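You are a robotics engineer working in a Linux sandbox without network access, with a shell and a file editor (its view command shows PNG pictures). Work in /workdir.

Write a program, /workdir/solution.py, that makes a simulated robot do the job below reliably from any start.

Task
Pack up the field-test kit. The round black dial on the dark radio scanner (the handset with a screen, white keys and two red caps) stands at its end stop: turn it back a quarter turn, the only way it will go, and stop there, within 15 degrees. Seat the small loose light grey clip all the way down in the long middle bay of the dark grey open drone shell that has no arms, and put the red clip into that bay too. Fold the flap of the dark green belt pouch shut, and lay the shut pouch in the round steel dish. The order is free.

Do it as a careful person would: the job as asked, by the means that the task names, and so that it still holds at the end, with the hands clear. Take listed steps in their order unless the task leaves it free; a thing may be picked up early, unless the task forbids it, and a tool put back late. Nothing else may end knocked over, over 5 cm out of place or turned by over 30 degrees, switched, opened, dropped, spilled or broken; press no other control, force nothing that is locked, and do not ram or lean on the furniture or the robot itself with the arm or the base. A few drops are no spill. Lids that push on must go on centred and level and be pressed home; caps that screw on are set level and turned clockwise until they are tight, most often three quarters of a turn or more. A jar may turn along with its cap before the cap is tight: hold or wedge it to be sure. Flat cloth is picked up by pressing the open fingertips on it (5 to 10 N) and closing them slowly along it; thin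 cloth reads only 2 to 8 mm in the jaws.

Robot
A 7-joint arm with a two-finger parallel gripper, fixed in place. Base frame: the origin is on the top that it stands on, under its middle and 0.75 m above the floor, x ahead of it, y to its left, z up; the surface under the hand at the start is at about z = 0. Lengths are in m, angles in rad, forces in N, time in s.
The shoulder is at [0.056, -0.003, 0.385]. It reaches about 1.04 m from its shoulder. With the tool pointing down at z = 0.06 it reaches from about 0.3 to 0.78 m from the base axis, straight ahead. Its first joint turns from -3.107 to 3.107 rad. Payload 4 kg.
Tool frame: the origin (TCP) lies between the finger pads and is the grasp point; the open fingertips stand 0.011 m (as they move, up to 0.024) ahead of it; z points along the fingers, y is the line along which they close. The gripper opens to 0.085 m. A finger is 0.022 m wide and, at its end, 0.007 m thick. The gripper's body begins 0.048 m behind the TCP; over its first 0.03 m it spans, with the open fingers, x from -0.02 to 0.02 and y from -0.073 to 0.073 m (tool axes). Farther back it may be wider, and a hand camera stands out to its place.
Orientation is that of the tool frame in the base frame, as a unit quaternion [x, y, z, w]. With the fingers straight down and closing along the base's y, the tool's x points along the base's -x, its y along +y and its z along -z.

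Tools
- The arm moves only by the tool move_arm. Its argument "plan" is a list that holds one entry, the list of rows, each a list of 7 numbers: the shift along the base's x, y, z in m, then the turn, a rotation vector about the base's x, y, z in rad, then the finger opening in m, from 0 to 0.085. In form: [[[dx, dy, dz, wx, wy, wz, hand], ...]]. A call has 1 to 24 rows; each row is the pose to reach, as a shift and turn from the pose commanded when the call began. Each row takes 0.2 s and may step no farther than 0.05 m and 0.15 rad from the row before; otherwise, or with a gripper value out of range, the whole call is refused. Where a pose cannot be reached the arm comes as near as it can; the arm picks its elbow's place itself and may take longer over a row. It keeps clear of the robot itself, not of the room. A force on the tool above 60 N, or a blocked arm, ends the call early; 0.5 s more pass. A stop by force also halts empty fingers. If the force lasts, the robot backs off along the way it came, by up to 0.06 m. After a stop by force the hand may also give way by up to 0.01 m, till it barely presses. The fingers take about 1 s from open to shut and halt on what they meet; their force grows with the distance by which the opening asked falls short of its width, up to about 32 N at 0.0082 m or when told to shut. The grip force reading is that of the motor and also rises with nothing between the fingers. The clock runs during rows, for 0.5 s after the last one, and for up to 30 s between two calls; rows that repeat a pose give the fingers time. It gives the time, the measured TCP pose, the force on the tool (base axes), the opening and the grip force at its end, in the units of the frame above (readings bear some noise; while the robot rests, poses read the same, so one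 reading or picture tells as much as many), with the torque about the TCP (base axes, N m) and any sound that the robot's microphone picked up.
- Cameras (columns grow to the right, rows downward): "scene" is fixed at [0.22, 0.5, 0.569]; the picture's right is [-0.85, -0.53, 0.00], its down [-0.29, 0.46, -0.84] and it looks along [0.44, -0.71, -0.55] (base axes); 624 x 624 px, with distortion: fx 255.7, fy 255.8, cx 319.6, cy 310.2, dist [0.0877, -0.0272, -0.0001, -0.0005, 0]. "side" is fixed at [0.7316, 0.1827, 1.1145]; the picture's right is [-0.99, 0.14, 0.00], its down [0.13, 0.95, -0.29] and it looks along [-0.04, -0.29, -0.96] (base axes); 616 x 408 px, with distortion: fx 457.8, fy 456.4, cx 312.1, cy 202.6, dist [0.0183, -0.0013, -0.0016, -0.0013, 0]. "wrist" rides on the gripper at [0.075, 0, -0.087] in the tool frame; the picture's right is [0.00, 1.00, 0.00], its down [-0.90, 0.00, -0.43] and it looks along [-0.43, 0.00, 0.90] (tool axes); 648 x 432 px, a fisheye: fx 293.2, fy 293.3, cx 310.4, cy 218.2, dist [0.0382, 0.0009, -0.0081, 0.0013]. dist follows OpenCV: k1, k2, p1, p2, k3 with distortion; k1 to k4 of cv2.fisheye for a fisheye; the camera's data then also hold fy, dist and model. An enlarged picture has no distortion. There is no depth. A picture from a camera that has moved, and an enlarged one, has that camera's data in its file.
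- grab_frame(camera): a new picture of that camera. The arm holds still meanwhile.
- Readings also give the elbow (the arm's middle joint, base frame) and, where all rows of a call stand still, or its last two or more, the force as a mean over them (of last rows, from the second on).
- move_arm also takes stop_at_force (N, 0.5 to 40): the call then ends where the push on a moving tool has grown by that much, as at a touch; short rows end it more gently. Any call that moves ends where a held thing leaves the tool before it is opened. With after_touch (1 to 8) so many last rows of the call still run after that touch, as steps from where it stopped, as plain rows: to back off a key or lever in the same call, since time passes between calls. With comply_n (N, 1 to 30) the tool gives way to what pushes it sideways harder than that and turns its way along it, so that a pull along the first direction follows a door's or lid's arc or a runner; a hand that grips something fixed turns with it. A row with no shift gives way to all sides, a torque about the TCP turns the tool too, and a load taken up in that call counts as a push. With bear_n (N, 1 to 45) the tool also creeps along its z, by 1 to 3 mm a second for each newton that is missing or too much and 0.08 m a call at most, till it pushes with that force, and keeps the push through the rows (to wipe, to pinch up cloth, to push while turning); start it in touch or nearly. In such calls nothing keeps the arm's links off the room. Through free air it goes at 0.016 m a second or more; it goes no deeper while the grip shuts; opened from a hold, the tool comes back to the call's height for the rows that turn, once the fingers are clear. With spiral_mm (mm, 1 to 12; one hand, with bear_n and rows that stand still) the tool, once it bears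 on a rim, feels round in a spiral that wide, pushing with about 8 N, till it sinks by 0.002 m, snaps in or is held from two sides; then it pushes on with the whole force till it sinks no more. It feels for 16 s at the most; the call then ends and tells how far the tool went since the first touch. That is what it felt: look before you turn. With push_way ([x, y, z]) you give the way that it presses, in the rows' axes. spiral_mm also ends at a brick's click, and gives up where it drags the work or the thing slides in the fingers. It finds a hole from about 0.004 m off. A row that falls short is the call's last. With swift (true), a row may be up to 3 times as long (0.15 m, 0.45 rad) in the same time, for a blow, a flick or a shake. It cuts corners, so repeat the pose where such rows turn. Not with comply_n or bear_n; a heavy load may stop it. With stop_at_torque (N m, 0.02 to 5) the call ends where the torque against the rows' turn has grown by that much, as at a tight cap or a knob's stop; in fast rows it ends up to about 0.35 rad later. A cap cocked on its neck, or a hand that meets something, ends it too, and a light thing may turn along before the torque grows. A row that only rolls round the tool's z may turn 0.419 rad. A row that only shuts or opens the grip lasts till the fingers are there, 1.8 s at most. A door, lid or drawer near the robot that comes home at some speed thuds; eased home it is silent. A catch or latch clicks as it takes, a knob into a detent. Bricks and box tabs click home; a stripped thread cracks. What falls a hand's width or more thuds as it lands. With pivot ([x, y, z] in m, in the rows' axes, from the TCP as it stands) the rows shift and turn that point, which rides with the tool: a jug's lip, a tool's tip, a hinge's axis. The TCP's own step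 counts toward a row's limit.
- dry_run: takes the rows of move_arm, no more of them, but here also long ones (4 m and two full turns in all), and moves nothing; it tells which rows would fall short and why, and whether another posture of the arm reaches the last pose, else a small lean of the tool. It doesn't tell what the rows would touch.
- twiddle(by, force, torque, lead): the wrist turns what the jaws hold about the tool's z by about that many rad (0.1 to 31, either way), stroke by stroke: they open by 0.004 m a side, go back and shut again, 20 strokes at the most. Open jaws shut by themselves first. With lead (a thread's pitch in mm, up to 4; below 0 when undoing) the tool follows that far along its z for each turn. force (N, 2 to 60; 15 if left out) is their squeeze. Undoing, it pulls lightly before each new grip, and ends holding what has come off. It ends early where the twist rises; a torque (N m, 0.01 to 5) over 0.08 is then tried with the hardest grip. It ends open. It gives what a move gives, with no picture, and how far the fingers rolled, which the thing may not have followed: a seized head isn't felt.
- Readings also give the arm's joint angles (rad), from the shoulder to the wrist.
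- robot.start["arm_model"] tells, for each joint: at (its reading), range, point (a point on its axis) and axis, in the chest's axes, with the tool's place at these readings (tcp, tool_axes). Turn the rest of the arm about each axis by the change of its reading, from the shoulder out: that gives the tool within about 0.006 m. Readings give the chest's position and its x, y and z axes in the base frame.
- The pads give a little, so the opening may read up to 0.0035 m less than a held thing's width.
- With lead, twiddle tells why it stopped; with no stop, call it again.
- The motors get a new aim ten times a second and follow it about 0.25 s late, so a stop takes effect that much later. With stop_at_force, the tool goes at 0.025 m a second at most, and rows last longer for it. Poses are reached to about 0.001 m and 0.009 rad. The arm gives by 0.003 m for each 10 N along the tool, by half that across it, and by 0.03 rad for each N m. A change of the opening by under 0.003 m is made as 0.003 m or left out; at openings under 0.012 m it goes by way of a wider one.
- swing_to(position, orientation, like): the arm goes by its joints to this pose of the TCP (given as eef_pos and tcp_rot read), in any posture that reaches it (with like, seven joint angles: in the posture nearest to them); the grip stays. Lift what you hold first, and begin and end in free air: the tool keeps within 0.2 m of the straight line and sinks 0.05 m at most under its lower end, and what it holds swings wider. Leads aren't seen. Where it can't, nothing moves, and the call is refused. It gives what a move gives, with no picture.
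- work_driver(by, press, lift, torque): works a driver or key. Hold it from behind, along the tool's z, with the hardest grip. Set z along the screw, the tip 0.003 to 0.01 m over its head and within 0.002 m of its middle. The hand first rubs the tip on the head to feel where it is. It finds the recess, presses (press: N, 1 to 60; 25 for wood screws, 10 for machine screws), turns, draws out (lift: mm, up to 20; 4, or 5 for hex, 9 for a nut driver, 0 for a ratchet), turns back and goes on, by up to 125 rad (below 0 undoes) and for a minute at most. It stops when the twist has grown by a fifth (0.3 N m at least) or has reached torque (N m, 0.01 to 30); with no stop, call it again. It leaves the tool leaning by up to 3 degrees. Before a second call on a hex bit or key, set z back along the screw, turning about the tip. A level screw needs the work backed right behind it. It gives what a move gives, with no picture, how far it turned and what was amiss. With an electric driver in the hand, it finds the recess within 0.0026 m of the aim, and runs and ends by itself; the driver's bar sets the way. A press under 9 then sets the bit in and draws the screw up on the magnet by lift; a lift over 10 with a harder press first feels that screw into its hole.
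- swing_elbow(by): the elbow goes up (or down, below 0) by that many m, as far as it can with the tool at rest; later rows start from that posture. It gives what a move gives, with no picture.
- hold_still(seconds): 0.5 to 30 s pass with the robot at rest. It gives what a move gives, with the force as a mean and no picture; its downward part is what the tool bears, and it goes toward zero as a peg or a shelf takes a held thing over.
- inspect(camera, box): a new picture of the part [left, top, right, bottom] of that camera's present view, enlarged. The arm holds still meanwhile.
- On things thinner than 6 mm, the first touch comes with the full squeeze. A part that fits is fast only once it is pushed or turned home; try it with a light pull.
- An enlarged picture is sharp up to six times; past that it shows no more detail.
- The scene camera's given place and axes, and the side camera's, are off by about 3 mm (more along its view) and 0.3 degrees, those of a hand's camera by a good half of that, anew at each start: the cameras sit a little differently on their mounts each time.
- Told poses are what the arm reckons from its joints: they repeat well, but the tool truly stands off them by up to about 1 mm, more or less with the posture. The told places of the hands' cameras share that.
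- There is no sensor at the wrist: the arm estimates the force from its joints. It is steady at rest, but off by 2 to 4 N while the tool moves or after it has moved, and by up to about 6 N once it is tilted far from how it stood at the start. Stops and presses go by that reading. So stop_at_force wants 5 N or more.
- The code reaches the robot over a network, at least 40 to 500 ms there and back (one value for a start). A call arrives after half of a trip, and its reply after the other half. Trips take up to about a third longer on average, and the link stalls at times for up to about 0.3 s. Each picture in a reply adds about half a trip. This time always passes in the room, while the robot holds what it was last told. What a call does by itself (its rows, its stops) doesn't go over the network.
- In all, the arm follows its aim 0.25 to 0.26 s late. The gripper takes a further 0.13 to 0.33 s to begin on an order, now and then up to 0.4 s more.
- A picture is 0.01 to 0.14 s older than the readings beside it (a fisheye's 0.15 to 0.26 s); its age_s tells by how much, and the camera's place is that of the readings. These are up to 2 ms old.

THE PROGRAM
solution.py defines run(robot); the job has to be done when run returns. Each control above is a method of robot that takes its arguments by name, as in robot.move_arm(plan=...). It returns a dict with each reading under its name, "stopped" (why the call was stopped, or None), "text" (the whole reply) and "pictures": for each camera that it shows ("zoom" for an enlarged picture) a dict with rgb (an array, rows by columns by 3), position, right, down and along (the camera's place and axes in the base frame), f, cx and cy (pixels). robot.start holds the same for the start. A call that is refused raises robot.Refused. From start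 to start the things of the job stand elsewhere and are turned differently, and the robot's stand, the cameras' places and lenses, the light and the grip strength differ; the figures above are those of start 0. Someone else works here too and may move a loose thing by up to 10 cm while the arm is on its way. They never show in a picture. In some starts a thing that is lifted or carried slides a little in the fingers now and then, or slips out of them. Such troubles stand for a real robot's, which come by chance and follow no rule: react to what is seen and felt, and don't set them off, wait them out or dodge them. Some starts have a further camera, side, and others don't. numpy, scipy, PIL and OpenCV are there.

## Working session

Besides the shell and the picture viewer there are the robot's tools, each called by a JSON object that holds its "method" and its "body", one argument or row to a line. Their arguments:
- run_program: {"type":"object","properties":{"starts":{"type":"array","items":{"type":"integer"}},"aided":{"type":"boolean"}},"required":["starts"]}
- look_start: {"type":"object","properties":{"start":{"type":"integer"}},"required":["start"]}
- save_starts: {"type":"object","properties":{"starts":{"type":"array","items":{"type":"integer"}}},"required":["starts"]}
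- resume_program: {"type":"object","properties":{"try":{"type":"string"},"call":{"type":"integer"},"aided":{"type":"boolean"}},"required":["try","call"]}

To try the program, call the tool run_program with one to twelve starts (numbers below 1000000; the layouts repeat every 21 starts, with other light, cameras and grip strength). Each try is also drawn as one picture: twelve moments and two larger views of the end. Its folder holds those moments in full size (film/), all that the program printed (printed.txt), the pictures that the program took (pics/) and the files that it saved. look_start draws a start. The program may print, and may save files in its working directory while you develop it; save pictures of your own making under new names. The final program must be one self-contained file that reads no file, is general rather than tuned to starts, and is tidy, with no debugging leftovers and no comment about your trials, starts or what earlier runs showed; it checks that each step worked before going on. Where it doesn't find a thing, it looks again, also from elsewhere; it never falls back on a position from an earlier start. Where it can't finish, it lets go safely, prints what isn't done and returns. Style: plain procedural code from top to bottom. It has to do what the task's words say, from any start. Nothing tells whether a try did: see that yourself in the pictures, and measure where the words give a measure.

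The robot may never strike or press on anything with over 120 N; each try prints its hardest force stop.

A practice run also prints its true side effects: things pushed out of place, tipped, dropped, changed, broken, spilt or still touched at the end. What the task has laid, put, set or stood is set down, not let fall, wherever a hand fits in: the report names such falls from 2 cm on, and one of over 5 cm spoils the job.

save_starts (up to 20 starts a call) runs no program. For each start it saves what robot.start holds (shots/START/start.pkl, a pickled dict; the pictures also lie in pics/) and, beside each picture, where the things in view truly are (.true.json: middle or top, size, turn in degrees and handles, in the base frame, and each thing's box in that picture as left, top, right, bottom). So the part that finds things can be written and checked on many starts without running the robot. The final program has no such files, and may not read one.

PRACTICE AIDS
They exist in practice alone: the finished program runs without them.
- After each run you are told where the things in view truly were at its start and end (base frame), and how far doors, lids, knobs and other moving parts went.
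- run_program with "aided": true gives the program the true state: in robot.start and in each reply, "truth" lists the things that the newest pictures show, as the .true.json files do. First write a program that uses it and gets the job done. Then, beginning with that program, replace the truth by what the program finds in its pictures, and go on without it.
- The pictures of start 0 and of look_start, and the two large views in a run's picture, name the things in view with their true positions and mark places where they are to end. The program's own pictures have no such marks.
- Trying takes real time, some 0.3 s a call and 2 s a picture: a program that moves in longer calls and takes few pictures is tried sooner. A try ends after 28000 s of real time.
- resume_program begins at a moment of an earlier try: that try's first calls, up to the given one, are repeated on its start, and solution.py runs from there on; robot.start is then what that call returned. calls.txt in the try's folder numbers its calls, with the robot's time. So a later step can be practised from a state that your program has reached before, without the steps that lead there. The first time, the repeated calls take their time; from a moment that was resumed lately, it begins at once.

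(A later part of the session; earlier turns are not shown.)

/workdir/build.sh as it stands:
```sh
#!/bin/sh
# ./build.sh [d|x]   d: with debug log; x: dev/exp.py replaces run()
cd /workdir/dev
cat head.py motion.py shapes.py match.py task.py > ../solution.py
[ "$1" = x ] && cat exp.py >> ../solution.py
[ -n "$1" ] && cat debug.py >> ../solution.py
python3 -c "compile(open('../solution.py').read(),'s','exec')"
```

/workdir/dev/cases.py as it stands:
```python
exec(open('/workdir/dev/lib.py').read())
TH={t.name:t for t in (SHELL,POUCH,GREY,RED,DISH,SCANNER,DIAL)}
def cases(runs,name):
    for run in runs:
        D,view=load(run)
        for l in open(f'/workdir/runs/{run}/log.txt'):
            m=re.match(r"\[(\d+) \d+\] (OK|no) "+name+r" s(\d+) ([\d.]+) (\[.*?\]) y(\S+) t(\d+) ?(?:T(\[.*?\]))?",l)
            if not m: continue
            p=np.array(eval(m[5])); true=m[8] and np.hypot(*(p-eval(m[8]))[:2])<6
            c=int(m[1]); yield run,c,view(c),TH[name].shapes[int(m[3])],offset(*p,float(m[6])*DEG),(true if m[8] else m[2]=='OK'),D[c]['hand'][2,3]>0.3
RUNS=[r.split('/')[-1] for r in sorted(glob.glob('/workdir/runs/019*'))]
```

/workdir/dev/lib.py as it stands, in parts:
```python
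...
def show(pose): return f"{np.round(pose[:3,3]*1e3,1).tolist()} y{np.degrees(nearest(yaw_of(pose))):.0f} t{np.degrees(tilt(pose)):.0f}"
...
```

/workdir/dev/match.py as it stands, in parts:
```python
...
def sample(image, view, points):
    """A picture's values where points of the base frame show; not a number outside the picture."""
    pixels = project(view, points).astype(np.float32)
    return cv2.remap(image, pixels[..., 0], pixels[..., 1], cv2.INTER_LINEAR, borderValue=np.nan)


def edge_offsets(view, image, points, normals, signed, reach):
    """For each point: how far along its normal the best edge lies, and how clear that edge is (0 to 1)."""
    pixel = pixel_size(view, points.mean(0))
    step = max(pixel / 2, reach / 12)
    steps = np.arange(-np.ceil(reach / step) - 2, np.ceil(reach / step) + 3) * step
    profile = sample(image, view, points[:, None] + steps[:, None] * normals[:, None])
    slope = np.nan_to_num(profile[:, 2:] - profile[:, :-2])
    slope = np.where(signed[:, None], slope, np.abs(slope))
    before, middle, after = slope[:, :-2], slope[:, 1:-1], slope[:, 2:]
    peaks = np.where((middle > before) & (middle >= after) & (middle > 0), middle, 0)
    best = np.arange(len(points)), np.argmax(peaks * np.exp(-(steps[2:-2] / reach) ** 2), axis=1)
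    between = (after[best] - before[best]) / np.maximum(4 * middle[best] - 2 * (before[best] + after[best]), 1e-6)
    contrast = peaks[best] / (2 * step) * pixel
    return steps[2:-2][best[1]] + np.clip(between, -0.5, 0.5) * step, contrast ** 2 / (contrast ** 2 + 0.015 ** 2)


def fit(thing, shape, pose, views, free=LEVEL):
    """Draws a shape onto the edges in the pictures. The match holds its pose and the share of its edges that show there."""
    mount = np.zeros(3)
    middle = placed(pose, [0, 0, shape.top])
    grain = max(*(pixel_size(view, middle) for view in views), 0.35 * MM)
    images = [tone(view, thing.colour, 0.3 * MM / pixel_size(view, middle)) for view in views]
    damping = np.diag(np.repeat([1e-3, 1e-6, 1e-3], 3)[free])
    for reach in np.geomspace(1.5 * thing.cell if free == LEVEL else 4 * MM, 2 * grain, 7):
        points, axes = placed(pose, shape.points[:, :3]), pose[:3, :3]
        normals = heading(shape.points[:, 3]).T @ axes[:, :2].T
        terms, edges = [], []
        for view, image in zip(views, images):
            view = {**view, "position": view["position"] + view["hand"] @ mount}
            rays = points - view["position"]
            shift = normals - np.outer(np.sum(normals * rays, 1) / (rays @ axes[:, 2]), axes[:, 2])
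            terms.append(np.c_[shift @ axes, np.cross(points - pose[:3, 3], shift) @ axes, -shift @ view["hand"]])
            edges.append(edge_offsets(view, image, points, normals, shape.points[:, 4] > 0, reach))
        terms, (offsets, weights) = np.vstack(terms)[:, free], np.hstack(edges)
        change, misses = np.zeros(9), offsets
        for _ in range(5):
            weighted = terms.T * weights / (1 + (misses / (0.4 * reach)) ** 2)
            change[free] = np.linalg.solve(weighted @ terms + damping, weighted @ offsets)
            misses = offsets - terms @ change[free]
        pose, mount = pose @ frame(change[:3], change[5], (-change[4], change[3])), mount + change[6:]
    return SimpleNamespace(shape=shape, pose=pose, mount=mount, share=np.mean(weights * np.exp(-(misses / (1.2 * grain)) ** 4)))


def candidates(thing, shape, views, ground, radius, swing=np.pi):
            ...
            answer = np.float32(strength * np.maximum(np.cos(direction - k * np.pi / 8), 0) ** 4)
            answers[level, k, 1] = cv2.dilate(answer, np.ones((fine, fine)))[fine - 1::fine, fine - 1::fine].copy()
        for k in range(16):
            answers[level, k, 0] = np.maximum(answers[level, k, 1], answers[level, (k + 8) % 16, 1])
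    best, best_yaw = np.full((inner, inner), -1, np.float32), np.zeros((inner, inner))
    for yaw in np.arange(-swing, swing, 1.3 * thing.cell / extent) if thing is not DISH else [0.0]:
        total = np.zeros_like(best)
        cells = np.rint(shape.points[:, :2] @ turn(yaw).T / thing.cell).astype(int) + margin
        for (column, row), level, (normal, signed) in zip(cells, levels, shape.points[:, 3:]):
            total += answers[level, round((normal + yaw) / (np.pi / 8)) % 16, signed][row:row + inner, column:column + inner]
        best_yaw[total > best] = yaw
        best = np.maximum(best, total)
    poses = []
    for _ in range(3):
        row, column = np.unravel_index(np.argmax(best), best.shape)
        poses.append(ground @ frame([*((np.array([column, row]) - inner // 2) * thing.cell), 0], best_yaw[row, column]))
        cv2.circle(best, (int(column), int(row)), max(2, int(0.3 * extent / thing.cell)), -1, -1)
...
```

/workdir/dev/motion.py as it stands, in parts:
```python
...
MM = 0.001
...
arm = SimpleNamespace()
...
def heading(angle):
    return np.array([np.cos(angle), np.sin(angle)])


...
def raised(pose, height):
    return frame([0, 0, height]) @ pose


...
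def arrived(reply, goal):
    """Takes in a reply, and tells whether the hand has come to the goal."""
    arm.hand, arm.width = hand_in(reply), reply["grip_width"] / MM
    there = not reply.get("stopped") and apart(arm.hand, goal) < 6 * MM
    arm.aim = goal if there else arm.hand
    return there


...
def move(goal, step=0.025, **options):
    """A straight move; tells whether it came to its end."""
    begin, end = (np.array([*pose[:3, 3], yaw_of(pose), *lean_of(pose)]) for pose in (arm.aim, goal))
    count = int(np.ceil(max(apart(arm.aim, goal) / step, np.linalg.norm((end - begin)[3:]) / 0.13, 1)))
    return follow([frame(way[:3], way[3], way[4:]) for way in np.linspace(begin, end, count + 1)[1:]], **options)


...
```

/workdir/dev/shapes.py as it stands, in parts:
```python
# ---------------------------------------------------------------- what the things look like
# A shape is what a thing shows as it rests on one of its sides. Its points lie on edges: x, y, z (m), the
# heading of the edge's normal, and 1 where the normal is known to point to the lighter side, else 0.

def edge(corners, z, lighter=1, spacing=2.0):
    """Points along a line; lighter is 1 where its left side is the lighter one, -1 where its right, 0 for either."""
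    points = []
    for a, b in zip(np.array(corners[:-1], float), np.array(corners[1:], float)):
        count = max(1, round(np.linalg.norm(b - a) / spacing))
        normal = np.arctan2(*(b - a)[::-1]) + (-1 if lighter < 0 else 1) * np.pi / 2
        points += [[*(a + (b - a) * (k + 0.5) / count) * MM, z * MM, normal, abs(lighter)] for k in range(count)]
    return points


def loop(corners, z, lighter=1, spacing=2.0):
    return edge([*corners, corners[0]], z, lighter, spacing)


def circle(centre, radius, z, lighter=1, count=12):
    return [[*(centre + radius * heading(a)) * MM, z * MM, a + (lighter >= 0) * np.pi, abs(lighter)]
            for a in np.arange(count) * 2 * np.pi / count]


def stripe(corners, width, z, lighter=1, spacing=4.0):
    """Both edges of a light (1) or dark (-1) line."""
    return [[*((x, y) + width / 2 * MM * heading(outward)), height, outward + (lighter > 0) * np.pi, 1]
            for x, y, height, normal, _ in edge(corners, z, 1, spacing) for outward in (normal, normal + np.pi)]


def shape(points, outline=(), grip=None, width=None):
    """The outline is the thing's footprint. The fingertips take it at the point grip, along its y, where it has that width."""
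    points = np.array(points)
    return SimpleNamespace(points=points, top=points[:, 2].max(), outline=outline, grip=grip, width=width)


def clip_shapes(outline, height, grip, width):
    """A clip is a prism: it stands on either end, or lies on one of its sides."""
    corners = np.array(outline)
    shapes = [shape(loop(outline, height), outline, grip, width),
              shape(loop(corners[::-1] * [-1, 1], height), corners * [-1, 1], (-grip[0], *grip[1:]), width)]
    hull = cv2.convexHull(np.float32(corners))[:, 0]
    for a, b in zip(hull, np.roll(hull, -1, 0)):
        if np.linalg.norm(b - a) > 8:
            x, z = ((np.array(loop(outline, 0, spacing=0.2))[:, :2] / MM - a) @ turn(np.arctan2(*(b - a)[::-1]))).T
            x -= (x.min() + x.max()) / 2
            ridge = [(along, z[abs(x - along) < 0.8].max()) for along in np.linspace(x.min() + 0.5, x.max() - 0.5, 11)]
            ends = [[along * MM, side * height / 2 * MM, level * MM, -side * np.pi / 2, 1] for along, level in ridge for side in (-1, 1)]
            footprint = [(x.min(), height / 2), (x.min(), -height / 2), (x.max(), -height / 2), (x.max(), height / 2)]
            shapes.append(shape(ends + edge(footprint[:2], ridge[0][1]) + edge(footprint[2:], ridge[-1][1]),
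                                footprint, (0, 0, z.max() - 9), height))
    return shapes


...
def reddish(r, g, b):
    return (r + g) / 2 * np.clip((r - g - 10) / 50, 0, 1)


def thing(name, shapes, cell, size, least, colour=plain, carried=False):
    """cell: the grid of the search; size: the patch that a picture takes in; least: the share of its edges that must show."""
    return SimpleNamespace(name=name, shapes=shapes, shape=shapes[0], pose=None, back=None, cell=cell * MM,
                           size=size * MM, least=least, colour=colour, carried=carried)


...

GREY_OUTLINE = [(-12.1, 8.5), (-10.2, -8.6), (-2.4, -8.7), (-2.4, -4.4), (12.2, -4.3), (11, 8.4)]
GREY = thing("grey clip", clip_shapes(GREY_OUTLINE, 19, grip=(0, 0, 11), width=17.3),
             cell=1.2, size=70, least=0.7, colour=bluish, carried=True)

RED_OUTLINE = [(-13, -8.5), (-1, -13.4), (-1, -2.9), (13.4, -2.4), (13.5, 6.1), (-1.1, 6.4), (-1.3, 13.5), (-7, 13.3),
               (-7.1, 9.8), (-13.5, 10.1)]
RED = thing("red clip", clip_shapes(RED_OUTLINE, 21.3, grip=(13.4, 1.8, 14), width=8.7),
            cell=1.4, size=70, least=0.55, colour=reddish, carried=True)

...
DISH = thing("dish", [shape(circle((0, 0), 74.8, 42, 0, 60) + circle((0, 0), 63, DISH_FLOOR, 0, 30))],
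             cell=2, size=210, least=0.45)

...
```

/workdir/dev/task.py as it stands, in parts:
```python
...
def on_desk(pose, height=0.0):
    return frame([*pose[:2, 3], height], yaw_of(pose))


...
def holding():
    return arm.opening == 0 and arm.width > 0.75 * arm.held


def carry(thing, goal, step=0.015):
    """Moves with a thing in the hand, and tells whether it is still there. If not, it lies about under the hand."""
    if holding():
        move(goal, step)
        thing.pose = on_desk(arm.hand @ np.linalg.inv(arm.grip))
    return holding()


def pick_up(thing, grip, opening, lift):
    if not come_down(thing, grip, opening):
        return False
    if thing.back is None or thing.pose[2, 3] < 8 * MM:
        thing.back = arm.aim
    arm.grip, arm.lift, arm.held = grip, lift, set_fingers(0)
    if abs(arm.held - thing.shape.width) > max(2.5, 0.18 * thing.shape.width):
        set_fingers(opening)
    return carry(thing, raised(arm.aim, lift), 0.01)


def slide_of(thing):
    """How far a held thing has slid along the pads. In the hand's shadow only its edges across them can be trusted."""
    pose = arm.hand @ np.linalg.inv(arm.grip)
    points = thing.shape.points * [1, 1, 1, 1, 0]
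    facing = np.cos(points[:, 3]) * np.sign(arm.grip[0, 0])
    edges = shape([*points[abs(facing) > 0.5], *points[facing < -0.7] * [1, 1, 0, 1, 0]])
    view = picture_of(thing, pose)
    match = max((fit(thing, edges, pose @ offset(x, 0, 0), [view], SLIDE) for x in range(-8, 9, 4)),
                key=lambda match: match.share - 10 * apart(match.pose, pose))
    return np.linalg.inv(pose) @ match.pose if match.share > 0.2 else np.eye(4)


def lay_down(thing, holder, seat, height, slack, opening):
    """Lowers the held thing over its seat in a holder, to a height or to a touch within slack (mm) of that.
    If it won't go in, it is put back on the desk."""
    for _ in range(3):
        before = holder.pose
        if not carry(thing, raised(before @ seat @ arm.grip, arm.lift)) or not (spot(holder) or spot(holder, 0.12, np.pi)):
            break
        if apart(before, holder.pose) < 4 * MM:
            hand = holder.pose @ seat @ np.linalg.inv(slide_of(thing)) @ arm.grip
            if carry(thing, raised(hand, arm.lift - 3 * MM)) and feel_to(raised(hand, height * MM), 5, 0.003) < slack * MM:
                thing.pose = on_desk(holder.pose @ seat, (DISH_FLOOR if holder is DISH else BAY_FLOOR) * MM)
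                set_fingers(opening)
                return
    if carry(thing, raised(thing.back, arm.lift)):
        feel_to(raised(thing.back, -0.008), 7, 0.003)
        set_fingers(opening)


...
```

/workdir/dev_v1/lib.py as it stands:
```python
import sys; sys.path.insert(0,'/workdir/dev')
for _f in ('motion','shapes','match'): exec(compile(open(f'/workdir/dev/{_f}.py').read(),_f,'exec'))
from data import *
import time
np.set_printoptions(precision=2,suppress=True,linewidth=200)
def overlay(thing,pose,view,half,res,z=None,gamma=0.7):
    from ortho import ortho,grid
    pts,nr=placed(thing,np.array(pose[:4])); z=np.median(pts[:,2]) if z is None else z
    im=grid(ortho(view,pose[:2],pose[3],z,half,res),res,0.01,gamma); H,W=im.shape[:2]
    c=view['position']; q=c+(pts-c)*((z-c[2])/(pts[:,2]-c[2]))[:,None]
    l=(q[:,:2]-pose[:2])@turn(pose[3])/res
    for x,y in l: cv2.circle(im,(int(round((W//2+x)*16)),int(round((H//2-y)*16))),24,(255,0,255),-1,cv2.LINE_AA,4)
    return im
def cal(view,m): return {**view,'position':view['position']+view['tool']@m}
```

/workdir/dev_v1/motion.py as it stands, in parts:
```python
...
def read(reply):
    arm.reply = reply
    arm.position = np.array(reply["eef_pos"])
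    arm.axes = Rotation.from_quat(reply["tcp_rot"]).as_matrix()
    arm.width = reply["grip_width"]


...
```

View /tmp/a.png

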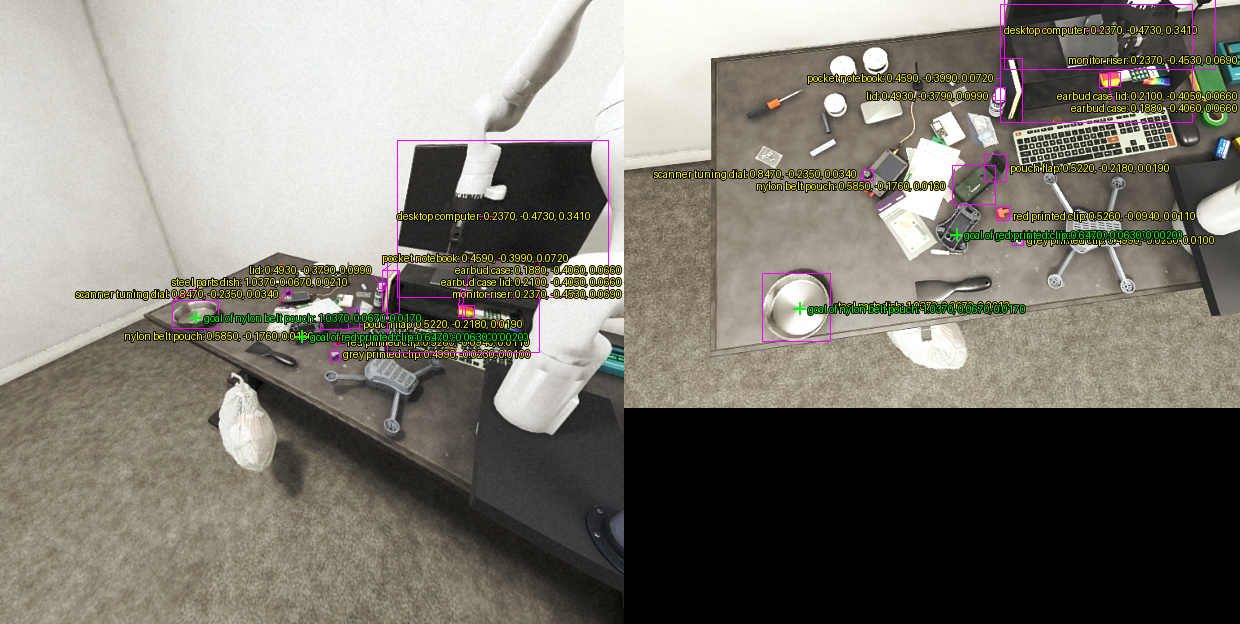

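```bash
cd /workdir; cp -r dev /workdir/dev_v2a; python3 - <<'E'
import re
p='/workdir/dev/shapes.py'; s=open(p).read()
s=s.replace("""# A shape is what a thing shows as it rests on one of its sides. Its points lie on edges: x, y, z (m), the
# heading of the edge's normal, and 1 where the normal is known to point to the lighter side, else 0.""",
"""# A shape is what a thing shows as it rests on one of its sides. Each of its points stands for a piece of an edge:
# x, y, z (m), the heading of the normal, 1 if that is known to point to the lighter side, and the piece's length (m).""")
s=s.replace("""points += [[*(a + (b - a) * (k + 0.5) / count) * MM, z * MM, normal, abs(lighter)] for k in range(count)]""",
"""points += [[*(a + (b - a) * (k + 0.5) / count) * MM, z * MM, normal, abs(lighter), spacing * MM] for k in range(count)]""")
s=s.replace("""z * MM, a + (lighter >= 0) * np.pi, abs(lighter)]""","""z * MM, a + (lighter >= 0) * np.pi, abs(lighter), 6 * radius / count * MM]""")
s=s.replace("""height, outward + (lighter > 0) * np.pi, 1]
            for x, y, height, normal, _ in edge""","""height, outward + (lighter > 0) * np.pi, 1, length]
            for x, y, height, normal, _, length in edge""")
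s=s.replace("-side * np.pi / 2, 1] for along","-side * np.pi / 2, 1, 2 * MM] for along")
s=s.replace("return (r + g) / 2 * np.clip","return 150 + (r + g) / 2 * np.clip")
open(p,'w').write(s)
p='/workdir/dev/match.py'; s=open(p).read()
s=s.replace("def edge_offsets(view, image, points, normals, signed, reach):","def edge_offsets(view, image, points, normals, pieces, signed, reach):")
s=s.replace("""    profile = sample(image, view, points[:, None] + steps[:, None] * normals[:, None])
""","""    profile = np.mean([sample(image, view, (points + along * pieces)[:, None] + steps[:, None] * normals[:, None])
                       for along in np.linspace(-0.43, 0.43, 7)], axis=0)
""")
s=s.replace("""        terms, edges = [], []
""","""        pieces = np.cross(normals, axes[:, 2]) * shape.points[:, 5:]
        terms, edges = [], []
""")
s=s.replace("points, normals, shape.points[:, 4] > 0, reach","points, normals, pieces, shape.points[:, 4] > 0, reach")
s=s.replace("zip(cells, levels, shape.points[:, 3:])","zip(cells, levels, shape.points[:, 3:5])")
open(p,'w').write(s)
p='/workdir/dev/task.py'; s=open(p).read()
s=s.replace("[1, 1, 1, 1, 0]","[1, 1, 1, 1, 0, 1]").replace("[1, 1, 0, 1, 0]","[1, 1, 0, 1, 0, 1]")
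open(p,'w').write(s)
E
cat > /tmp/t1.py <<'E'
exec(open('/workdir/dev/cases.py').read())
import collections
def run_all(name,label):
    T=TH[name]; res=collections.defaultdict(list)
    for run,c,v,s,p,true,far in CS[name]:
        m=fit(T,s if name!='red clip' else T.shapes[0],p,[v])
        res[('far' if far else 'near')+('T' if true else 'F')].append(m.share)
    print(label,name,{k:(len(x),np.round(np.percentile(x,[0,10,50,90,100]),2).tolist()) for k,x in sorted(res.items())})
CS={n:list(cases(RUNS,n)) for n in TH}
if __name__=='__main__':
  for n in TH: run_all(n,'')
E
time python3 /tmp/t1.py
```

```text
 drone shell {'farF': (6, [0.14, 0.16, 0.21, 0.26, 0.27]), 'farT': (7, [0.94, 0.95, 0.97, 0.98, 0.98]), 'nearT': (68, [0.68, 0.73, 0.99, 0.99, 0.99])}
 pouch {'farF': (6, [0.23, 0.29, 0.37, 0.39, 0.39]), 'farT': (7, [0.74, 0.75, 0.91, 0.94, 0.95]), 'nearT': (64, [0.66, 0.73, 0.77, 0.97, 0.98])}
 grey clip {'farT': (7, [0.75, 0.77, 0.83, 0.92, 0.93]), 'nearT': (28, [0.83, 0.86, 0.91, 0.93, 0.93])}
 red clip {'farF': (21, [0.18, 0.23, 0.28, 0.43, 0.48]), 'farT': (21, [0.37, 0.47, 0.62, 0.85, 0.88]), 'nearT': (24, [0.75, 0.82, 0.91, 0.94, 0.95])}
 dish {'farF': (4, [0.15, 0.15, 0.24, 0.32, 0.32]), 'farT': (6, [0.57, 0.63, 0.78, 0.84, 0.85]), 'nearF': (40, [0.0, 0.0, 0.0, 0.38, 0.41]), 'nearT': (30, [0.42, 0.47, 0.78, 0.89, 0.89])}
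 scanner {'farF': (6, [0.17, 0.18, 0.22, 0.28, 0.29]), 'farT': (7, [0.8, 0.81, 0.82, 0.82, 0.82]), 'nearT': (28, [0.83, 0.84, 0.86, 0.88, 0.89])}
 dial {'nearT': (42, [0.89, 0.94, 0.97, 0.97, 0.97])}
real	0m21.138s
user	0m20.131s
sys	0m1.048s
```

```bash
cd /workdir; cat > /tmp/t2.py <<'E'
exec(open('/workdir/dev/cases.py').read())
C=list(cases(RUNS,'red clip'))
def grown(g):
    s=shape(RED.shapes[0].points.copy()); s.points[:,:2]-=g*MM*heading(s.points[:,3]).T; return s
cols={'cur':reddish,
 'w80':lambda r,g,b:150+(r+g)/2*np.clip((r-g-10)/80,0,1),
 'w120':lambda r,g,b:150+(r+g)/2*np.clip((r-g-10)/120,0,1),
 'rel':lambda r,g,b:150+(r+g)/2*np.clip(((r-g)/(r+20)-0.1)/0.3,0,1),
}
print(list(cols))
for run,c,v,s,p,true,far in C:
    if not far and c%3: continue
    out=[]
    for n,col in cols.items():
        RED.colour=col
        out.append([round(float(fit(RED,grown(g),p,[v]).share),2) for g in (0,0.2)])
    print(run,c,int(true),int(far),[x is s for x in RED.shapes].index(True),show(p),out)
E
python3 /tmp/t2.py
```

```text
['cur', 'w80', 'w120', 'rel']
019_start11 15 1 1 0 [457.0, -5.3, 0.0] y-25 t0 [[0.57, 0.89], [0.6, 0.87], [0.58, 0.81], [0.46, 0.71]]
019_start11 17 0 1 0 [1021.7, -471.2, 0.0] y-136 t0 [[0.33, 0.33], [0.34, 0.31], [0.32, 0.32], [0.35, 0.31]]
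019_start11 19 0 1 0 [1021.7, -471.2, 0.0] y-136 t0 [[0.33, 0.33], [0.34, 0.3], [0.32, 0.33], [0.33, 0.33]]
019_start11 32 0 1 0 [800.8, -558.6, 0.0] y-80 t0 [[0.23, 0.24], [0.23, 0.21], [0.18, 0.18], [0.19, 0.18]]
019_start11 34 0 1 0 [800.9, -562.5, 0.0] y-74 t0 [[0.22, 0.22], [0.21, 0.22], [0.19, 0.19], [0.23, 0.2]]
019_start11 36 0 1 0 [809.8, -539.3, 0.0] y-63 t0 [[0.25, 0.23], [0.29, 0.21], [0.22, 0.17], [0.21, 0.18]]
019_start11 45 1 1 0 [455.4, -11.2, 0.0] y-16 t0 [[0.37, 0.42], [0.38, 0.37], [0.35, 0.34], [0.37, 0.36]]
019_start11 47 1 1 0 [455.5, -11.1, 0.0] y-17 t0 [[0.37, 0.39], [0.38, 0.37], [0.35, 0.35], [0.37, 0.37]]
019_start11 49 0 1 0 [1018.1, -471.3, 0.0] y44 t0 [[0.28, 0.25], [0.28, 0.26], [0.28, 0.22], [0.32, 0.27]]
019_start11 58 1 1 0 [456.8, -5.9, 0.0] y-24 t0 [[0.62, 0.79], [0.69, 0.79], [0.62, 0.77], [0.64, 0.87]]
019_start11 60 1 1 0 [456.8, -5.9, 0.0] y-24 t0 [[0.61, 0.76], [0.68, 0.79], [0.61, 0.76], [0.61, 0.81]]
019_start11 62 1 1 0 [456.7, -1.5, 0.0] y-24 t0 [[0.48, 0.51], [0.5, 0.51], [0.51, 0.51], [0.47, 0.5]]
019_start11 185 1 1 0 [456.4, -6.2, 0.0] y-24 t0 [[0.62, 0.87], [0.76, 0.92], [0.72, 0.91], [0.56, 0.85]]
019_start11 187 1 1 0 [456.4, -6.1, 0.0] y-24 t0 [[0.56, 0.83], [0.54, 0.8], [0.54, 0.77], [0.42, 0.65]]
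019_start11 189 0 1 0 [1012.1, -473.1, 0.0] y44 t0 [[0.29, 0.27], [0.27, 0.26], [0.26, 0.24], [0.25, 0.27]]
019_start11 198 0 1 0 [792.8, -561.9, 0.0] y-169 t0 [[0.24, 0.28], [0.27, 0.29], [0.24, 0.26], [0.22, 0.25]]
019_start11 200 0 1 0 [440.8, -572.0, 0.0] y-90 t0 [[0.18, 0.17], [0.13, 0.12], [0.09, 0.08], [0.08, 0.08]]
019_start11 202 0 1 0 [799.6, -561.6, 0.0] y-75 t0 [[0.27, 0.29], [0.22, 0.23], [0.19, 0.2], [0.23, 0.22]]
019_start11 211 0 1 0 [455.7, -13.8, 0.0] y-25 t0 [[0.41, 0.46], [0.35, 0.38], [0.32, 0.33], [0.35, 0.39]]
019_start11 213 0 1 0 [455.7, -13.8, 0.0] y-24 t0 [[0.43, 0.48], [0.36, 0.39], [0.33, 0.35], [0.34, 0.39]]
019_start11 215 0 1 0 [1018.2, -472.4, 0.0] y45 t0 [[0.31, 0.28], [0.29, 0.27], [0.29, 0.24], [0.31, 0.29]]
019_start11 224 1 1 0 [457.0, -6.8, 0.0] y-24 t0 [[0.62, 0.86], [0.68, 0.79], [0.63, 0.77], [0.66, 0.9]]
019_start11 226 1 1 0 [456.9, -6.8, 0.0] y-24 t0 [[0.67, 0.9], [0.71, 0.8], [0.7, 0.79], [0.72, 0.91]]
019_start11 228 1 1 0 [456.9, -2.3, 0.0] y-24 t0 [[0.47, 0.5], [0.5, 0.51], [0.51, 0.5], [0.47, 0.5]]
019_start11 299 1 1 0 [454.6, -5.3, 0.0] y-25 t0 [[0.55, 0.41], [0.48, 0.74], [0.49, 0.71], [0.46, 0.53]]
019_start11 301 0 1 0 [1021.3, -471.8, 0.0] y-136 t0 [[0.3, 0.32], [0.35, 0.32], [0.32, 0.31], [0.33, 0.32]]
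019_start11 303 0 1 0 [1021.3, -471.8, 0.0] y-137 t0 [[0.31, 0.32], [0.31, 0.32], [0.31, 0.31], [0.3, 0.31]]
019_start11 312 0 1 0 [799.8, -558.2, 0.0] y-80 t0 [[0.25, 0.25], [0.22, 0.2], [0.2, 0.17], [0.21, 0.18]]
019_start11 314 0 1 0 [800.6, -564.8, 0.0] y-70 t0 [[0.23, 0.26], [0.22, 0.24], [0.19, 0.21], [0.22, 0.25]]
019_start11 316 0 1 0 [799.6, -562.8, 0.0] y-70 t0 [[0.26, 0.26], [0.22, 0.24], [0.19, 0.21], [0.23, 0.22]]
019_start11 325 0 1 0 [456.0, -13.9, 0.0] y-25 t0 [[0.47, 0.5], [0.39, 0.41], [0.34, 0.36], [0.4, 0.41]]
019_start11 327 0 1 0 [455.9, -14.0, 0.0] y-25 t0 [[0.48, 0.49], [0.39, 0.41], [0.34, 0.36], [0.39, 0.41]]
019_start11 329 0 1 0 [1010.3, -475.5, 0.0] y44 t0 [[0.27, 0.26], [0.25, 0.25], [0.24, 0.23], [0.25, 0.25]]
019_start11 338 1 1 0 [456.9, -6.8, 0.0] y-24 t0 [[0.57, 0.75], [0.64, 0.77], [0.5, 0.64], [0.49, 0.67]]
019_start11 340 1 1 0 [456.9, -6.7, 0.0] y-24 t0 [[0.63, 0.83], [0.69, 0.79], [0.66, 0.79], [0.68, 0.91]]
019_start11 342 1 1 0 [456.9, -2.2, 0.0] y-24 t0 [[0.48, 0.5], [0.5, 0.51], [0.51, 0.51], [0.47, 0.5]]
019_start13 23 1 1 0 [325.1, -417.7, 0.0] y85 t0 [[0.88, 0.97], [0.94, 0.97], [0.94, 0.96], [0.87, 0.97]]
019_start13 327 1 0 0 [403.4, -500.5, 2.7] y-179 t0 [[0.93, 0.98], [0.95, 0.97], [0.95, 0.96], [0.92, 0.96]]
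019_start15 15 1 1 0 [468.9, -116.8, 0.0] y-61 t0 [[0.67, 0.81], [0.58, 0.77], [0.63, 0.77], [0.57, 0.69]]
019_start15 138 1 0 0 [469.0, -119.9, 0.0] y-61 t0 [[0.89, 0.96], [0.93, 0.97], [0.92, 0.95], [0.91, 0.95]]
019_start20 23 1 1 0 [323.9, -436.8, 0.0] y20 t0 [[0.81, 0.94], [0.88, 0.95], [0.87, 0.95], [0.84, 0.95]]
019_start20 198 1 0 0 [404.8, -498.8, 2.7] y-168 t0 [[0.94, 0.97], [0.96, 0.97], [0.94, 0.95], [0.91, 0.95]]
019_start7 15 1 1 0 [459.2, 121.1, 0.0] y58 t0 [[0.69, 0.92], [0.61, 0.9], [0.57, 0.86], [0.51, 0.77]]
019_start7 138 1 0 0 [460.6, 119.5, 0.0] y58 t0 [[0.75, 0.87], [0.78, 0.88], [0.78, 0.88], [0.74, 0.87]]
019_start8 15 1 1 0 [498.8, -11.7, 0.0] y11 t0 [[0.85, 0.97], [0.91, 0.98], [0.89, 0.97], [0.76, 0.93]]
019_start8 138 1 0 0 [501.1, -11.7, 0.0] y11 t0 [[0.84, 0.92], [0.85, 0.9], [0.66, 0.74], [0.68, 0.77]]
019_start9 15 1 1 0 [495.4, 7.3, 0.0] y52 t0 [[0.86, 0.96], [0.77, 0.92], [0.76, 0.92], [0.57, 0.8]]
019_start9 138 1 0 0 [497.2, 7.5, 0.0] y52 t0 [[0.91, 0.96], [0.91, 0.94], [0.86, 0.89], [0.87, 0.92]]
```

```bash
cd /workdir; cat > /tmp/t2.py <<'E'
exec(open('/workdir/dev/cases.py').read())
def grow(P,g):
    P=np.array(P,float); out=[]
    for i in range(len(P)):
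        a,b,c=P[i-1],P[i],P[(i+1)%len(P)]
        n=[np.array([d[1],-d[0]])/np.linalg.norm(d) for d in (b-a,c-b)]
        out.append(b+np.linalg.solve(np.array(n),[g,g]))
    return [tuple(np.round(x,1).tolist()) for x in out]
for T,O,h in ((RED,RED_OUTLINE,21.3),(GREY,GREY_OUTLINE,19)):
  C=list(cases(RUNS,T.name))
  for g in (0,0.1,0.2,0.3,0.4):
    s=shape(loop(grow(O,g),h)); r={0:[],1:[]}
    for run,c,v,_,p,true,far in C:
        if true: r[int(far)].append(fit(T,s,p,[v]).share)
    print(T.name,g,[np.round(np.percentile(r[k],[0,25,50,90]),2).tolist() for k in (0,1)])
print(grow(RED_OUTLINE,0.25))
E
python3 /tmp/t2.py
```

```text
red clip 0 [[0.75, 0.87, 0.91, 0.94], [0.37, 0.55, 0.62, 0.85]]
red clip 0.1 [[0.84, 0.91, 0.96, 0.97], [0.38, 0.67, 0.74, 0.94]]
red clip 0.2 [[0.85, 0.93, 0.97, 0.98], [0.39, 0.5, 0.81, 0.96]]
red clip 0.3 [[0.83, 0.88, 0.94, 0.95], [0.38, 0.77, 0.87, 0.95]]
red clip 0.4 [[0.71, 0.77, 0.81, 0.84], [0.38, 0.75, 0.85, 0.9]]
grey clip 0 [[0.83, 0.88, 0.91, 0.93], [0.75, 0.78, 0.83, 0.92]]
grey clip 0.1 [[0.86, 0.94, 0.94, 0.95], [0.86, 0.93, 0.95, 0.97]]
grey clip 0.2 [[0.87, 0.92, 0.93, 0.95], [0.87, 0.96, 0.96, 0.97]]
grey clip 0.3 [[0.82, 0.87, 0.88, 0.91], [0.86, 0.91, 0.92, 0.94]]
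grey clip 0.4 [[0.68, 0.75, 0.77, 0.82], [0.81, 0.82, 0.83, 0.88]]
[(-13.2, -8.7), (-0.8, -13.8), (-0.8, -3.1), (13.6, -2.6), (13.8, 6.3), (-0.9, 6.6), (-1.1, 13.8), (-7.2, 13.5), (-7.3, 10.1), (-13.8, 10.4)]
```

```bash
cd /workdir; python3 - <<'E'
import numpy as np
def grow(P,g):
    P=np.array(P,float); out=[]
    for i in range(len(P)):
        a,b,c=P[i-1],P[i],P[(i+1)%len(P)]
        n=[np.array([d[1],-d[0]])/np.linalg.norm(d) for d in (b-a,c-b)]
        out.append(b+np.linalg.solve(np.array(n),[g,g]))
    return [tuple(np.round(x,1).tolist()) for x in out]
G=grow([(-12.1, 8.5), (-10.2, -8.6), (-2.4, -8.7), (-2.4, -4.4), (12.2, -4.3), (11, 8.4)],0.14); print(G)
p='/workdir/dev/shapes.py'; s=open(p).read()
s=s.replace("[(-12.1, 8.5), (-10.2, -8.6), (-2.4, -8.7), (-2.4, -4.4), (12.2, -4.3), (11, 8.4)]",str(G))
s=s.replace("""[(-13, -8.5), (-1, -13.4), (-1, -2.9), (13.4, -2.4), (13.5, 6.1), (-1.1, 6.4), (-1.3, 13.5), (-7, 13.3),
               (-7.1, 9.8), (-13.5, 10.1)]""","""[(-13.2, -8.7), (-0.8, -13.8), (-0.8, -3.1), (13.6, -2.6), (13.8, 6.3), (-0.9, 6.6), (-1.1, 13.8),
               (-7.2, 13.5), (-7.3, 10.1), (-13.8, 10.4)]""")
s=s.replace("cell=1.4, size=70, least=0.55","cell=1.4, size=70, least=0.62")
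s=s.replace("cell=2, size=210, least=0.45","cell=2, size=210, least=0.52")
open(p,'w').write(s)
p='/workdir/dev/task.py'; s=open(p).read()
s=s.replace('''    """Moves with a thing in the hand, and tells whether it is still there. If not, it lies about under the hand."""
    if holding():
        move(goal, step)
        thing.pose = on_desk(arm.hand @ np.linalg.inv(arm.grip))
    return holding()
''','''    """Moves with a thing in the hand, and tells whether both arrived. A lost thing lies about under the hand."""
    if not holding():
        return False
    there = move(goal, step)
    thing.pose = on_desk(arm.hand @ np.linalg.inv(arm.grip))
    return there and holding()
''')
s=s.replace('''    return carry(thing, raised(arm.aim, lift), 0.01)
''','''    carry(thing, raised(arm.aim, lift), 0.01)
    return holding()
''')
s=s.replace('''    if carry(thing, raised(thing.back, arm.lift)):
        feel_to''','''    carry(thing, raised(thing.back, arm.lift))
    if holding():
        feel_to''')
open(p,'w').write(s)
E
grep -n "def lay_down" -A22 dev/task.py; ./build.sh d; cat runs/01[34]*7/printed.txt | head -20
```

```text
[(-12.3, 8.6), (-10.3, -8.7), (-2.3, -8.8), (-2.3, -4.5), (12.4, -4.4), (11.1, 8.5)]
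187:def lay_down(thing, holder, seat, height, slack, opening):
188-    """Lowers the held thing over its seat in a holder, to a height or to a touch within slack (mm) of that.
189-    If it won't go in, it is put back on the desk."""
190-    for _ in range(3):
191-        before = holder.pose
192-        if not carry(thing, raised(before @ seat @ arm.grip, arm.lift)) or not (spot(holder) or spot(holder, 0.12, np.pi)):
193-            break
194-        if apart(before, holder.pose) < 4 * MM:
195-            hand = holder.pose @ seat @ np.linalg.inv(slide_of(thing)) @ arm.grip
196-            if carry(thing, raised(hand, arm.lift - 3 * MM)) and feel_to(raised(hand, height * MM), 5, 0.003) < slack * MM:
197-                thing.pose = on_desk(holder.pose @ seat, (DISH_FLOOR if holder is DISH else BAY_FLOOR) * MM)
198-                set_fingers(opening)
199-                return
200-    carry(thing, raised(thing.back, arm.lift))
201-    if holding():
202-        feel_to(raised(thing.back, -0.008), 7, 0.003)
203-        set_fingers(opening)
204-
205-
206-# ---------------------------------------------------------------- the pouch
207-
208-def flap_is_shut():
209-    """In the newest picture: the shut flap hides the end of the lettering and leaves its beginning."""
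All done.
```

{"method": "run_program", "body": {
  "starts": [11,13,0,1,2,4,6,12,14,17,18,19],
  "aided": true
}}

```text
start 11: the program ran to its end; ended at 393 s after 242 calls; force stops 0; side effects: none; picture: runs/020_start11/film.png
truly, at the start (base frame, m): scanner tuning dial middle [0.797, -0.235, 0.034], turned to 180.0 degrees (shut 0.0, open 180.0); grey printed clip middle [0.447, 0.119, 0.01], turned -161.0 degrees; spare shell bay top [0.597, -0.063, 0.002], turned -131.0 degrees; red printed clip middle [0.455, -0.006, 0.011], turned -53.0 degrees; pouch flap middle [0.447, -0.173, 0.019], turned to -0.0 degrees (shut 93.0, open 0.0); nylon belt pouch middle [0.459, -0.097, 0.016], turned -99.0 degrees; steel parts dish middle [0.925, 0.032, 0.021], turned -24.0 degrees; plastic spatula middle [0.622, 0.072, 0.011], turned 1.0 degrees; small screwdriver middle [0.626, -0.016, 0.005], turned 167.0 degrees; printed socket block middle [0.615, -0.048, 0.017], turned 180.0 degrees; spare drone shell middle [0.59, -0.072, 0.016], turned 180.0 degrees; printer spares bag middle [0.719, -0.101, 0.012], turned -64.0 degrees; vented cover middle [0.271, -0.019, 0.046], turned 180.0 degrees; jumper wire bag middle [0.603, -0.167, 0.001], turned 180.0 degrees; drone frame middle [0.287, -0.015, 0.03], turned 180.0 degrees; handwritten note middle [0.648, -0.217, 0.001], its own corners [[0.744, -0.155, 0.001], [0.646, -0.103, 0.0], [0.553, -0.28, 0.002], [0.65, -0.332, 0.001]], 100% lying open
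truly, at the end (base frame, m): scanner tuning dial middle [0.798, -0.233, 0.034], turned to 92.3 degrees (shut 0.0, open 180.0); grey printed clip middle [0.575, -0.087, 0.012], turned 5.0 degrees; spare shell bay top [0.597, -0.063, 0.002], turned -131.0 degrees; red printed clip middle [0.592, -0.07, 0.013], turned -174.0 degrees; pouch flap middle [0.958, 0.033, 0.041], turned to 93.0 degrees (shut 93.0, open 0.0); nylon belt pouch middle [0.926, 0.031, 0.03], turned 2.0 degrees; steel parts dish middle [0.925, 0.032, 0.021], turned -24.0 degrees; scanner sweep button middle [0.775, -0.208, 0.029], slid to -0.0 (shut 0.0, open 0.001); radio scanner middle [0.759, -0.239, 0.013], turned -132.0 degrees; felt marker middle [0.713, -0.197, 0.006], turned -36.0 degrees; dust cap middle [0.791, -0.185, 0.017], turned -132.0 degrees; dust cap middle [0.804, -0.197, 0.017], turned -132.0 degrees; aerial plug middle [0.723, -0.311, 0.01], turned -132.0 degrees; washer bag middle [0.68, -0.279, 0.001], turned 180.0 degrees; handwritten note middle [0.648, -0.217, 0.001], its own corners [[0.744, -0.155, 0.001], [0.647, -0.103, 0.0], [0.553, -0.279, 0.002], [0.65, -0.331, 0.001]], 100% lying open; printer spares bag middle [0.719, -0.101, 0.012], turned -64.0 degrees
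truly, parts that move: scanner tuning dial turns from 0 (shut) to 180 (open) degrees: 180 at the start, 92.3 to 180 on the way, 92.3 at the end; pouch flap turns from 93 (shut) to 0 (open) degrees: -0 at the start, -0 to 93 on the way, 93 at the end; left control key slides from 0 (shut) to 1 (open) mm: -0 at the start, -0 to -0 on the way, -0 at the end; function key slides from 0 (shut) to 1 (open) mm: -0 at the start, -0 to -0 on the way, -0 at the end; left shift key slides from 0 (shut) to 1 (open) mm: -0 at the start, -0 to -0 on the way, -0 at the end; pipe key slides from 0 (shut) to 1 (open) mm: -0 at the start, -0 to -0 on the way, -0 at the end; left alt key slides from 0 (shut) to 1 (open) mm: -0 at the start, -0 to -0 on the way, -0 at the end; caps lock key slides from 0 (shut) to 1 (open) mm: -0 at the start, -0 to -0 on the way, -0 at the end
All done.

start 13: the program ran to its end; ended at 466 s after 273 calls; force stops 0; side effects: none; picture: runs/020_start13/film.png
truly, at the start (base frame, m): scanner tuning dial middle [0.433, -0.764, 0.034], turned to 180.0 degrees (shut 0.0, open 180.0); grey printed clip middle [0.365, -0.396, 0.01], turned 46.0 degrees; spare shell bay top [0.413, -0.502, 0.002], turned -176.0 degrees; red printed clip middle [0.322, -0.42, 0.011], turned 56.0 degrees; pouch flap middle [0.229, -0.602, 0.019], turned to 0.1 degrees (shut 93.0, open 0.0); nylon belt pouch middle [0.231, -0.525, 0.016], turned -91.0 degrees; steel parts dish middle [0.709, -0.696, 0.021], turned -165.0 degrees; vented cover middle [0.213, -0.24, 0.046], turned 135.0 degrees; drone frame middle [0.228, -0.249, 0.03], turned 135.0 degrees; spare drone shell middle [0.402, -0.503, 0.016], turned 135.0 degrees; left control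 key middle [0.161, -0.458, 0.005], slid to -0.0 (shut 0.0, open 0.001); function key middle [0.142, -0.441, 0.005], slid to -0.0 (shut 0.0, open 0.001); printed socket block middle [0.437, -0.504, 0.017], turned 135.0 degrees; left alt key middle [0.123, -0.423, 0.005], slid to -0.0 (shut 0.0, open 0.001); left shift key middle [0.15, -0.473, 0.006], slid to -0.0 (shut 0.0, open 0.001); pipe key middle [0.135, -0.458, 0.006], slid to -0.0 (shut 0.0, open 0.001)
truly, at the end (base frame, m): scanner tuning dial middle [0.434, -0.764, 0.034], turned to 91.5 degrees (shut 0.0, open 180.0); grey printed clip middle [0.385, -0.504, 0.012], turned -37.0 degrees; spare shell bay top [0.413, -0.502, 0.002], turned -176.0 degrees; red printed clip middle [0.411, -0.498, 0.013], turned 160.0 degrees; pouch flap middle [0.729, -0.719, 0.041], turned to 93.0 degrees (shut 93.0, open 0.0); nylon belt pouch middle [0.708, -0.695, 0.03], turned -47.0 degrees; steel parts dish middle [0.709, -0.696, 0.021], turned -165.0 degrees; scanner sweep button middle [0.436, -0.731, 0.029], slid to -0.0 (shut 0.0, open 0.001); radio scanner middle [0.402, -0.74, 0.013], turned -179.0 degrees; felt marker middle [0.4, -0.679, 0.006], turned -131.0 degrees; dust cap middle [0.464, -0.726, 0.017], turned -179.0 degrees; dust cap middle [0.464, -0.744, 0.017], turned -179.0 degrees; aerial plug middle [0.325, -0.763, 0.01], turned -179.0 degrees; washer bag middle [0.319, -0.713, 0.001], turned 135.0 degrees; handwritten note middle [0.341, -0.646, 0.001], its own corners [[0.452, -0.671, 0.001], [0.421, -0.565, 0.0], [0.229, -0.622, 0.002], [0.26, -0.727, 0.002]], 100% lying open; printer spares bag middle [0.473, -0.615, 0.012], turned -109.0 degrees
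truly, parts that move: scanner tuning dial turns from 0 (shut) to 180 (open) degrees: 180 at the start, 91.5 to 180 on the way, 91.5 at the end; pouch flap turns from 93 (shut) to 0 (open) degrees: 0.1 at the start, 0.1 to 93 on the way, 93 at the end; left control key slides from 0 (shut) to 1 (open) mm: -0 at the start, -0 to -0 on the way, -0 at the end; function key slides from 0 (shut) to 1 (open) mm: -0 at the start, -0 to -0 on the way, -0 at the end; left alt key slides from 0 (shut) to 1 (open) mm: -0 at the start, -0 to -0 on the way, -0 at the end; left shift key slides from 0 (shut) to 1 (open) mm: -0 at the start, -0 to -0 on the way, -0 at the end; pipe key slides from 0 (shut) to 1 (open) mm: -0 at the start, -0 to -0 on the way, -0 at the end; caps lock key slides from 0 (shut) to 1 (open) mm: -0 at the start, -0 to -0 on the way, -0 at the end
All done.

start 0: the program ran to its end; ended at 422 s after 241 calls; force stops 0; side effects: none; picture: runs/020_start0/film.png
truly, at the start (base frame, m): scanner tuning dial middle [0.847, -0.235, 0.034], turned to 180.0 degrees (shut 0.0, open 180.0); grey printed clip middle [0.499, -0.023, 0.01], turned -84.0 degrees; spare shell bay top [0.647, -0.063, 0.002], turned -131.0 degrees; red printed clip middle [0.526, -0.094, 0.011], turned 156.0 degrees; pouch flap middle [0.522, -0.218, 0.019], turned to -0.0 degrees (shut 93.0, open 0.0); nylon belt pouch middle [0.585, -0.176, 0.016], turned -146.0 degrees; steel parts dish middle [1.037, 0.067, 0.021], turned 139.0 degrees; desktop computer middle [0.237, -0.473, 0.341], turned -178.0 degrees; computer power button middle [0.171, -0.435, 0.147], slid to -0.0 (shut 0.0, open 0.002); monitor riser middle [0.237, -0.453, 0.069], turned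 -178.0 degrees; earbud case lid middle [0.21, -0.405, 0.066], turned to -0.0 degrees (shut 0.0, open 110.0); earbud case middle [0.188, -0.406, 0.066], turned -178.0 degrees; lid middle [0.493, -0.379, 0.099], turned 155.0 degrees; pocket notebook middle [0.459, -0.399, 0.072], turned -178.0 degrees; f eight key middle [0.278, -0.31, 0.01], slid to -0.0 (shut 0.0, open 0.001); f seven key middle [0.296, -0.309, 0.01], slid to -0.0 (shut 0.0, open 0.001)
truly, at the end (base frame, m): scanner tuning dial middle [0.848, -0.232, 0.034], turned to 92.9 degrees (shut 0.0, open 180.0); grey printed clip middle [0.626, -0.086, 0.012], turned 8.0 degrees; spare shell bay top [0.647, -0.063, 0.002], turned -131.0 degrees; red printed clip middle [0.645, -0.066, 0.013], turned -164.0 degrees; pouch flap middle [1.007, 0.065, 0.041], turned to 93.0 degrees (shut 93.0, open 0.0); nylon belt pouch middle [1.039, 0.067, 0.03], turned -176.0 degrees; steel parts dish middle [1.037, 0.067, 0.021], turned 139.0 degrees; scanner sweep button middle [0.825, -0.207, 0.029], slid to -0.0 (shut 0.0, open 0.001); scanner level up button middle [0.826, -0.194, 0.029], slid to -0.0 (shut 0.0, open 0.001); radio scanner middle [0.808, -0.238, 0.013], turned -133.0 degrees; felt marker middle [0.763, -0.197, 0.006], turned -73.0 degrees; dust cap middle [0.842, -0.184, 0.017], turned -133.0 degrees; dust cap middle [0.855, -0.196, 0.017], turned -133.0 degrees; aerial plug middle [0.771, -0.309, 0.01], turned -133.0 degrees; washer bag middle [0.73, -0.279, 0.001], turned 180.0 degrees; handwritten note middle [0.698, -0.217, 0.001], its own corners [[0.794, -0.155, 0.001], [0.697, -0.103, 0.0], [0.602, -0.278, 0.002], [0.698, -0.331, 0.002]], 100% lying open
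truly, parts that move: scanner tuning dial turns from 0 (shut) to 180 (open) degrees: 180 at the start, 92.9 to 180 on the way, 92.9 at the end; pouch flap turns from 93 (shut) to 0 (open) degrees: -0 at the start, -0 to 93 on the way, 93 at the end; computer power button slides from 0 (shut) to 2 (open) mm: -0 at the start, -0 to -0 on the way, -0 at the end; earbud case lid turns from 0 (shut) to 110 (open) degrees: -0 at the start, -0 to -0 on the way, -0 at the end; f eight key slides from 0 (shut) to 1 (open) mm: -0 at the start, -0 to -0 on the way, -0 at the end; f seven key slides from 0 (shut) to 1 (open) mm: -0 at the start, -0 to -0 on the way, -0 at the end; left control key slides from 0 (shut) to 1 (open) mm: -0 at the start, -0 to -0 on the way, -0 at the end; left shift key slides from 0 (shut) to 1 (open) mm: -0 at the start, -0 to -0 on the way, -0 at the end
All done.

start 1: the program ran to its end; ended at 376 s after 241 calls; force stops 0; side effects: none; picture: runs/020_start1/film.png
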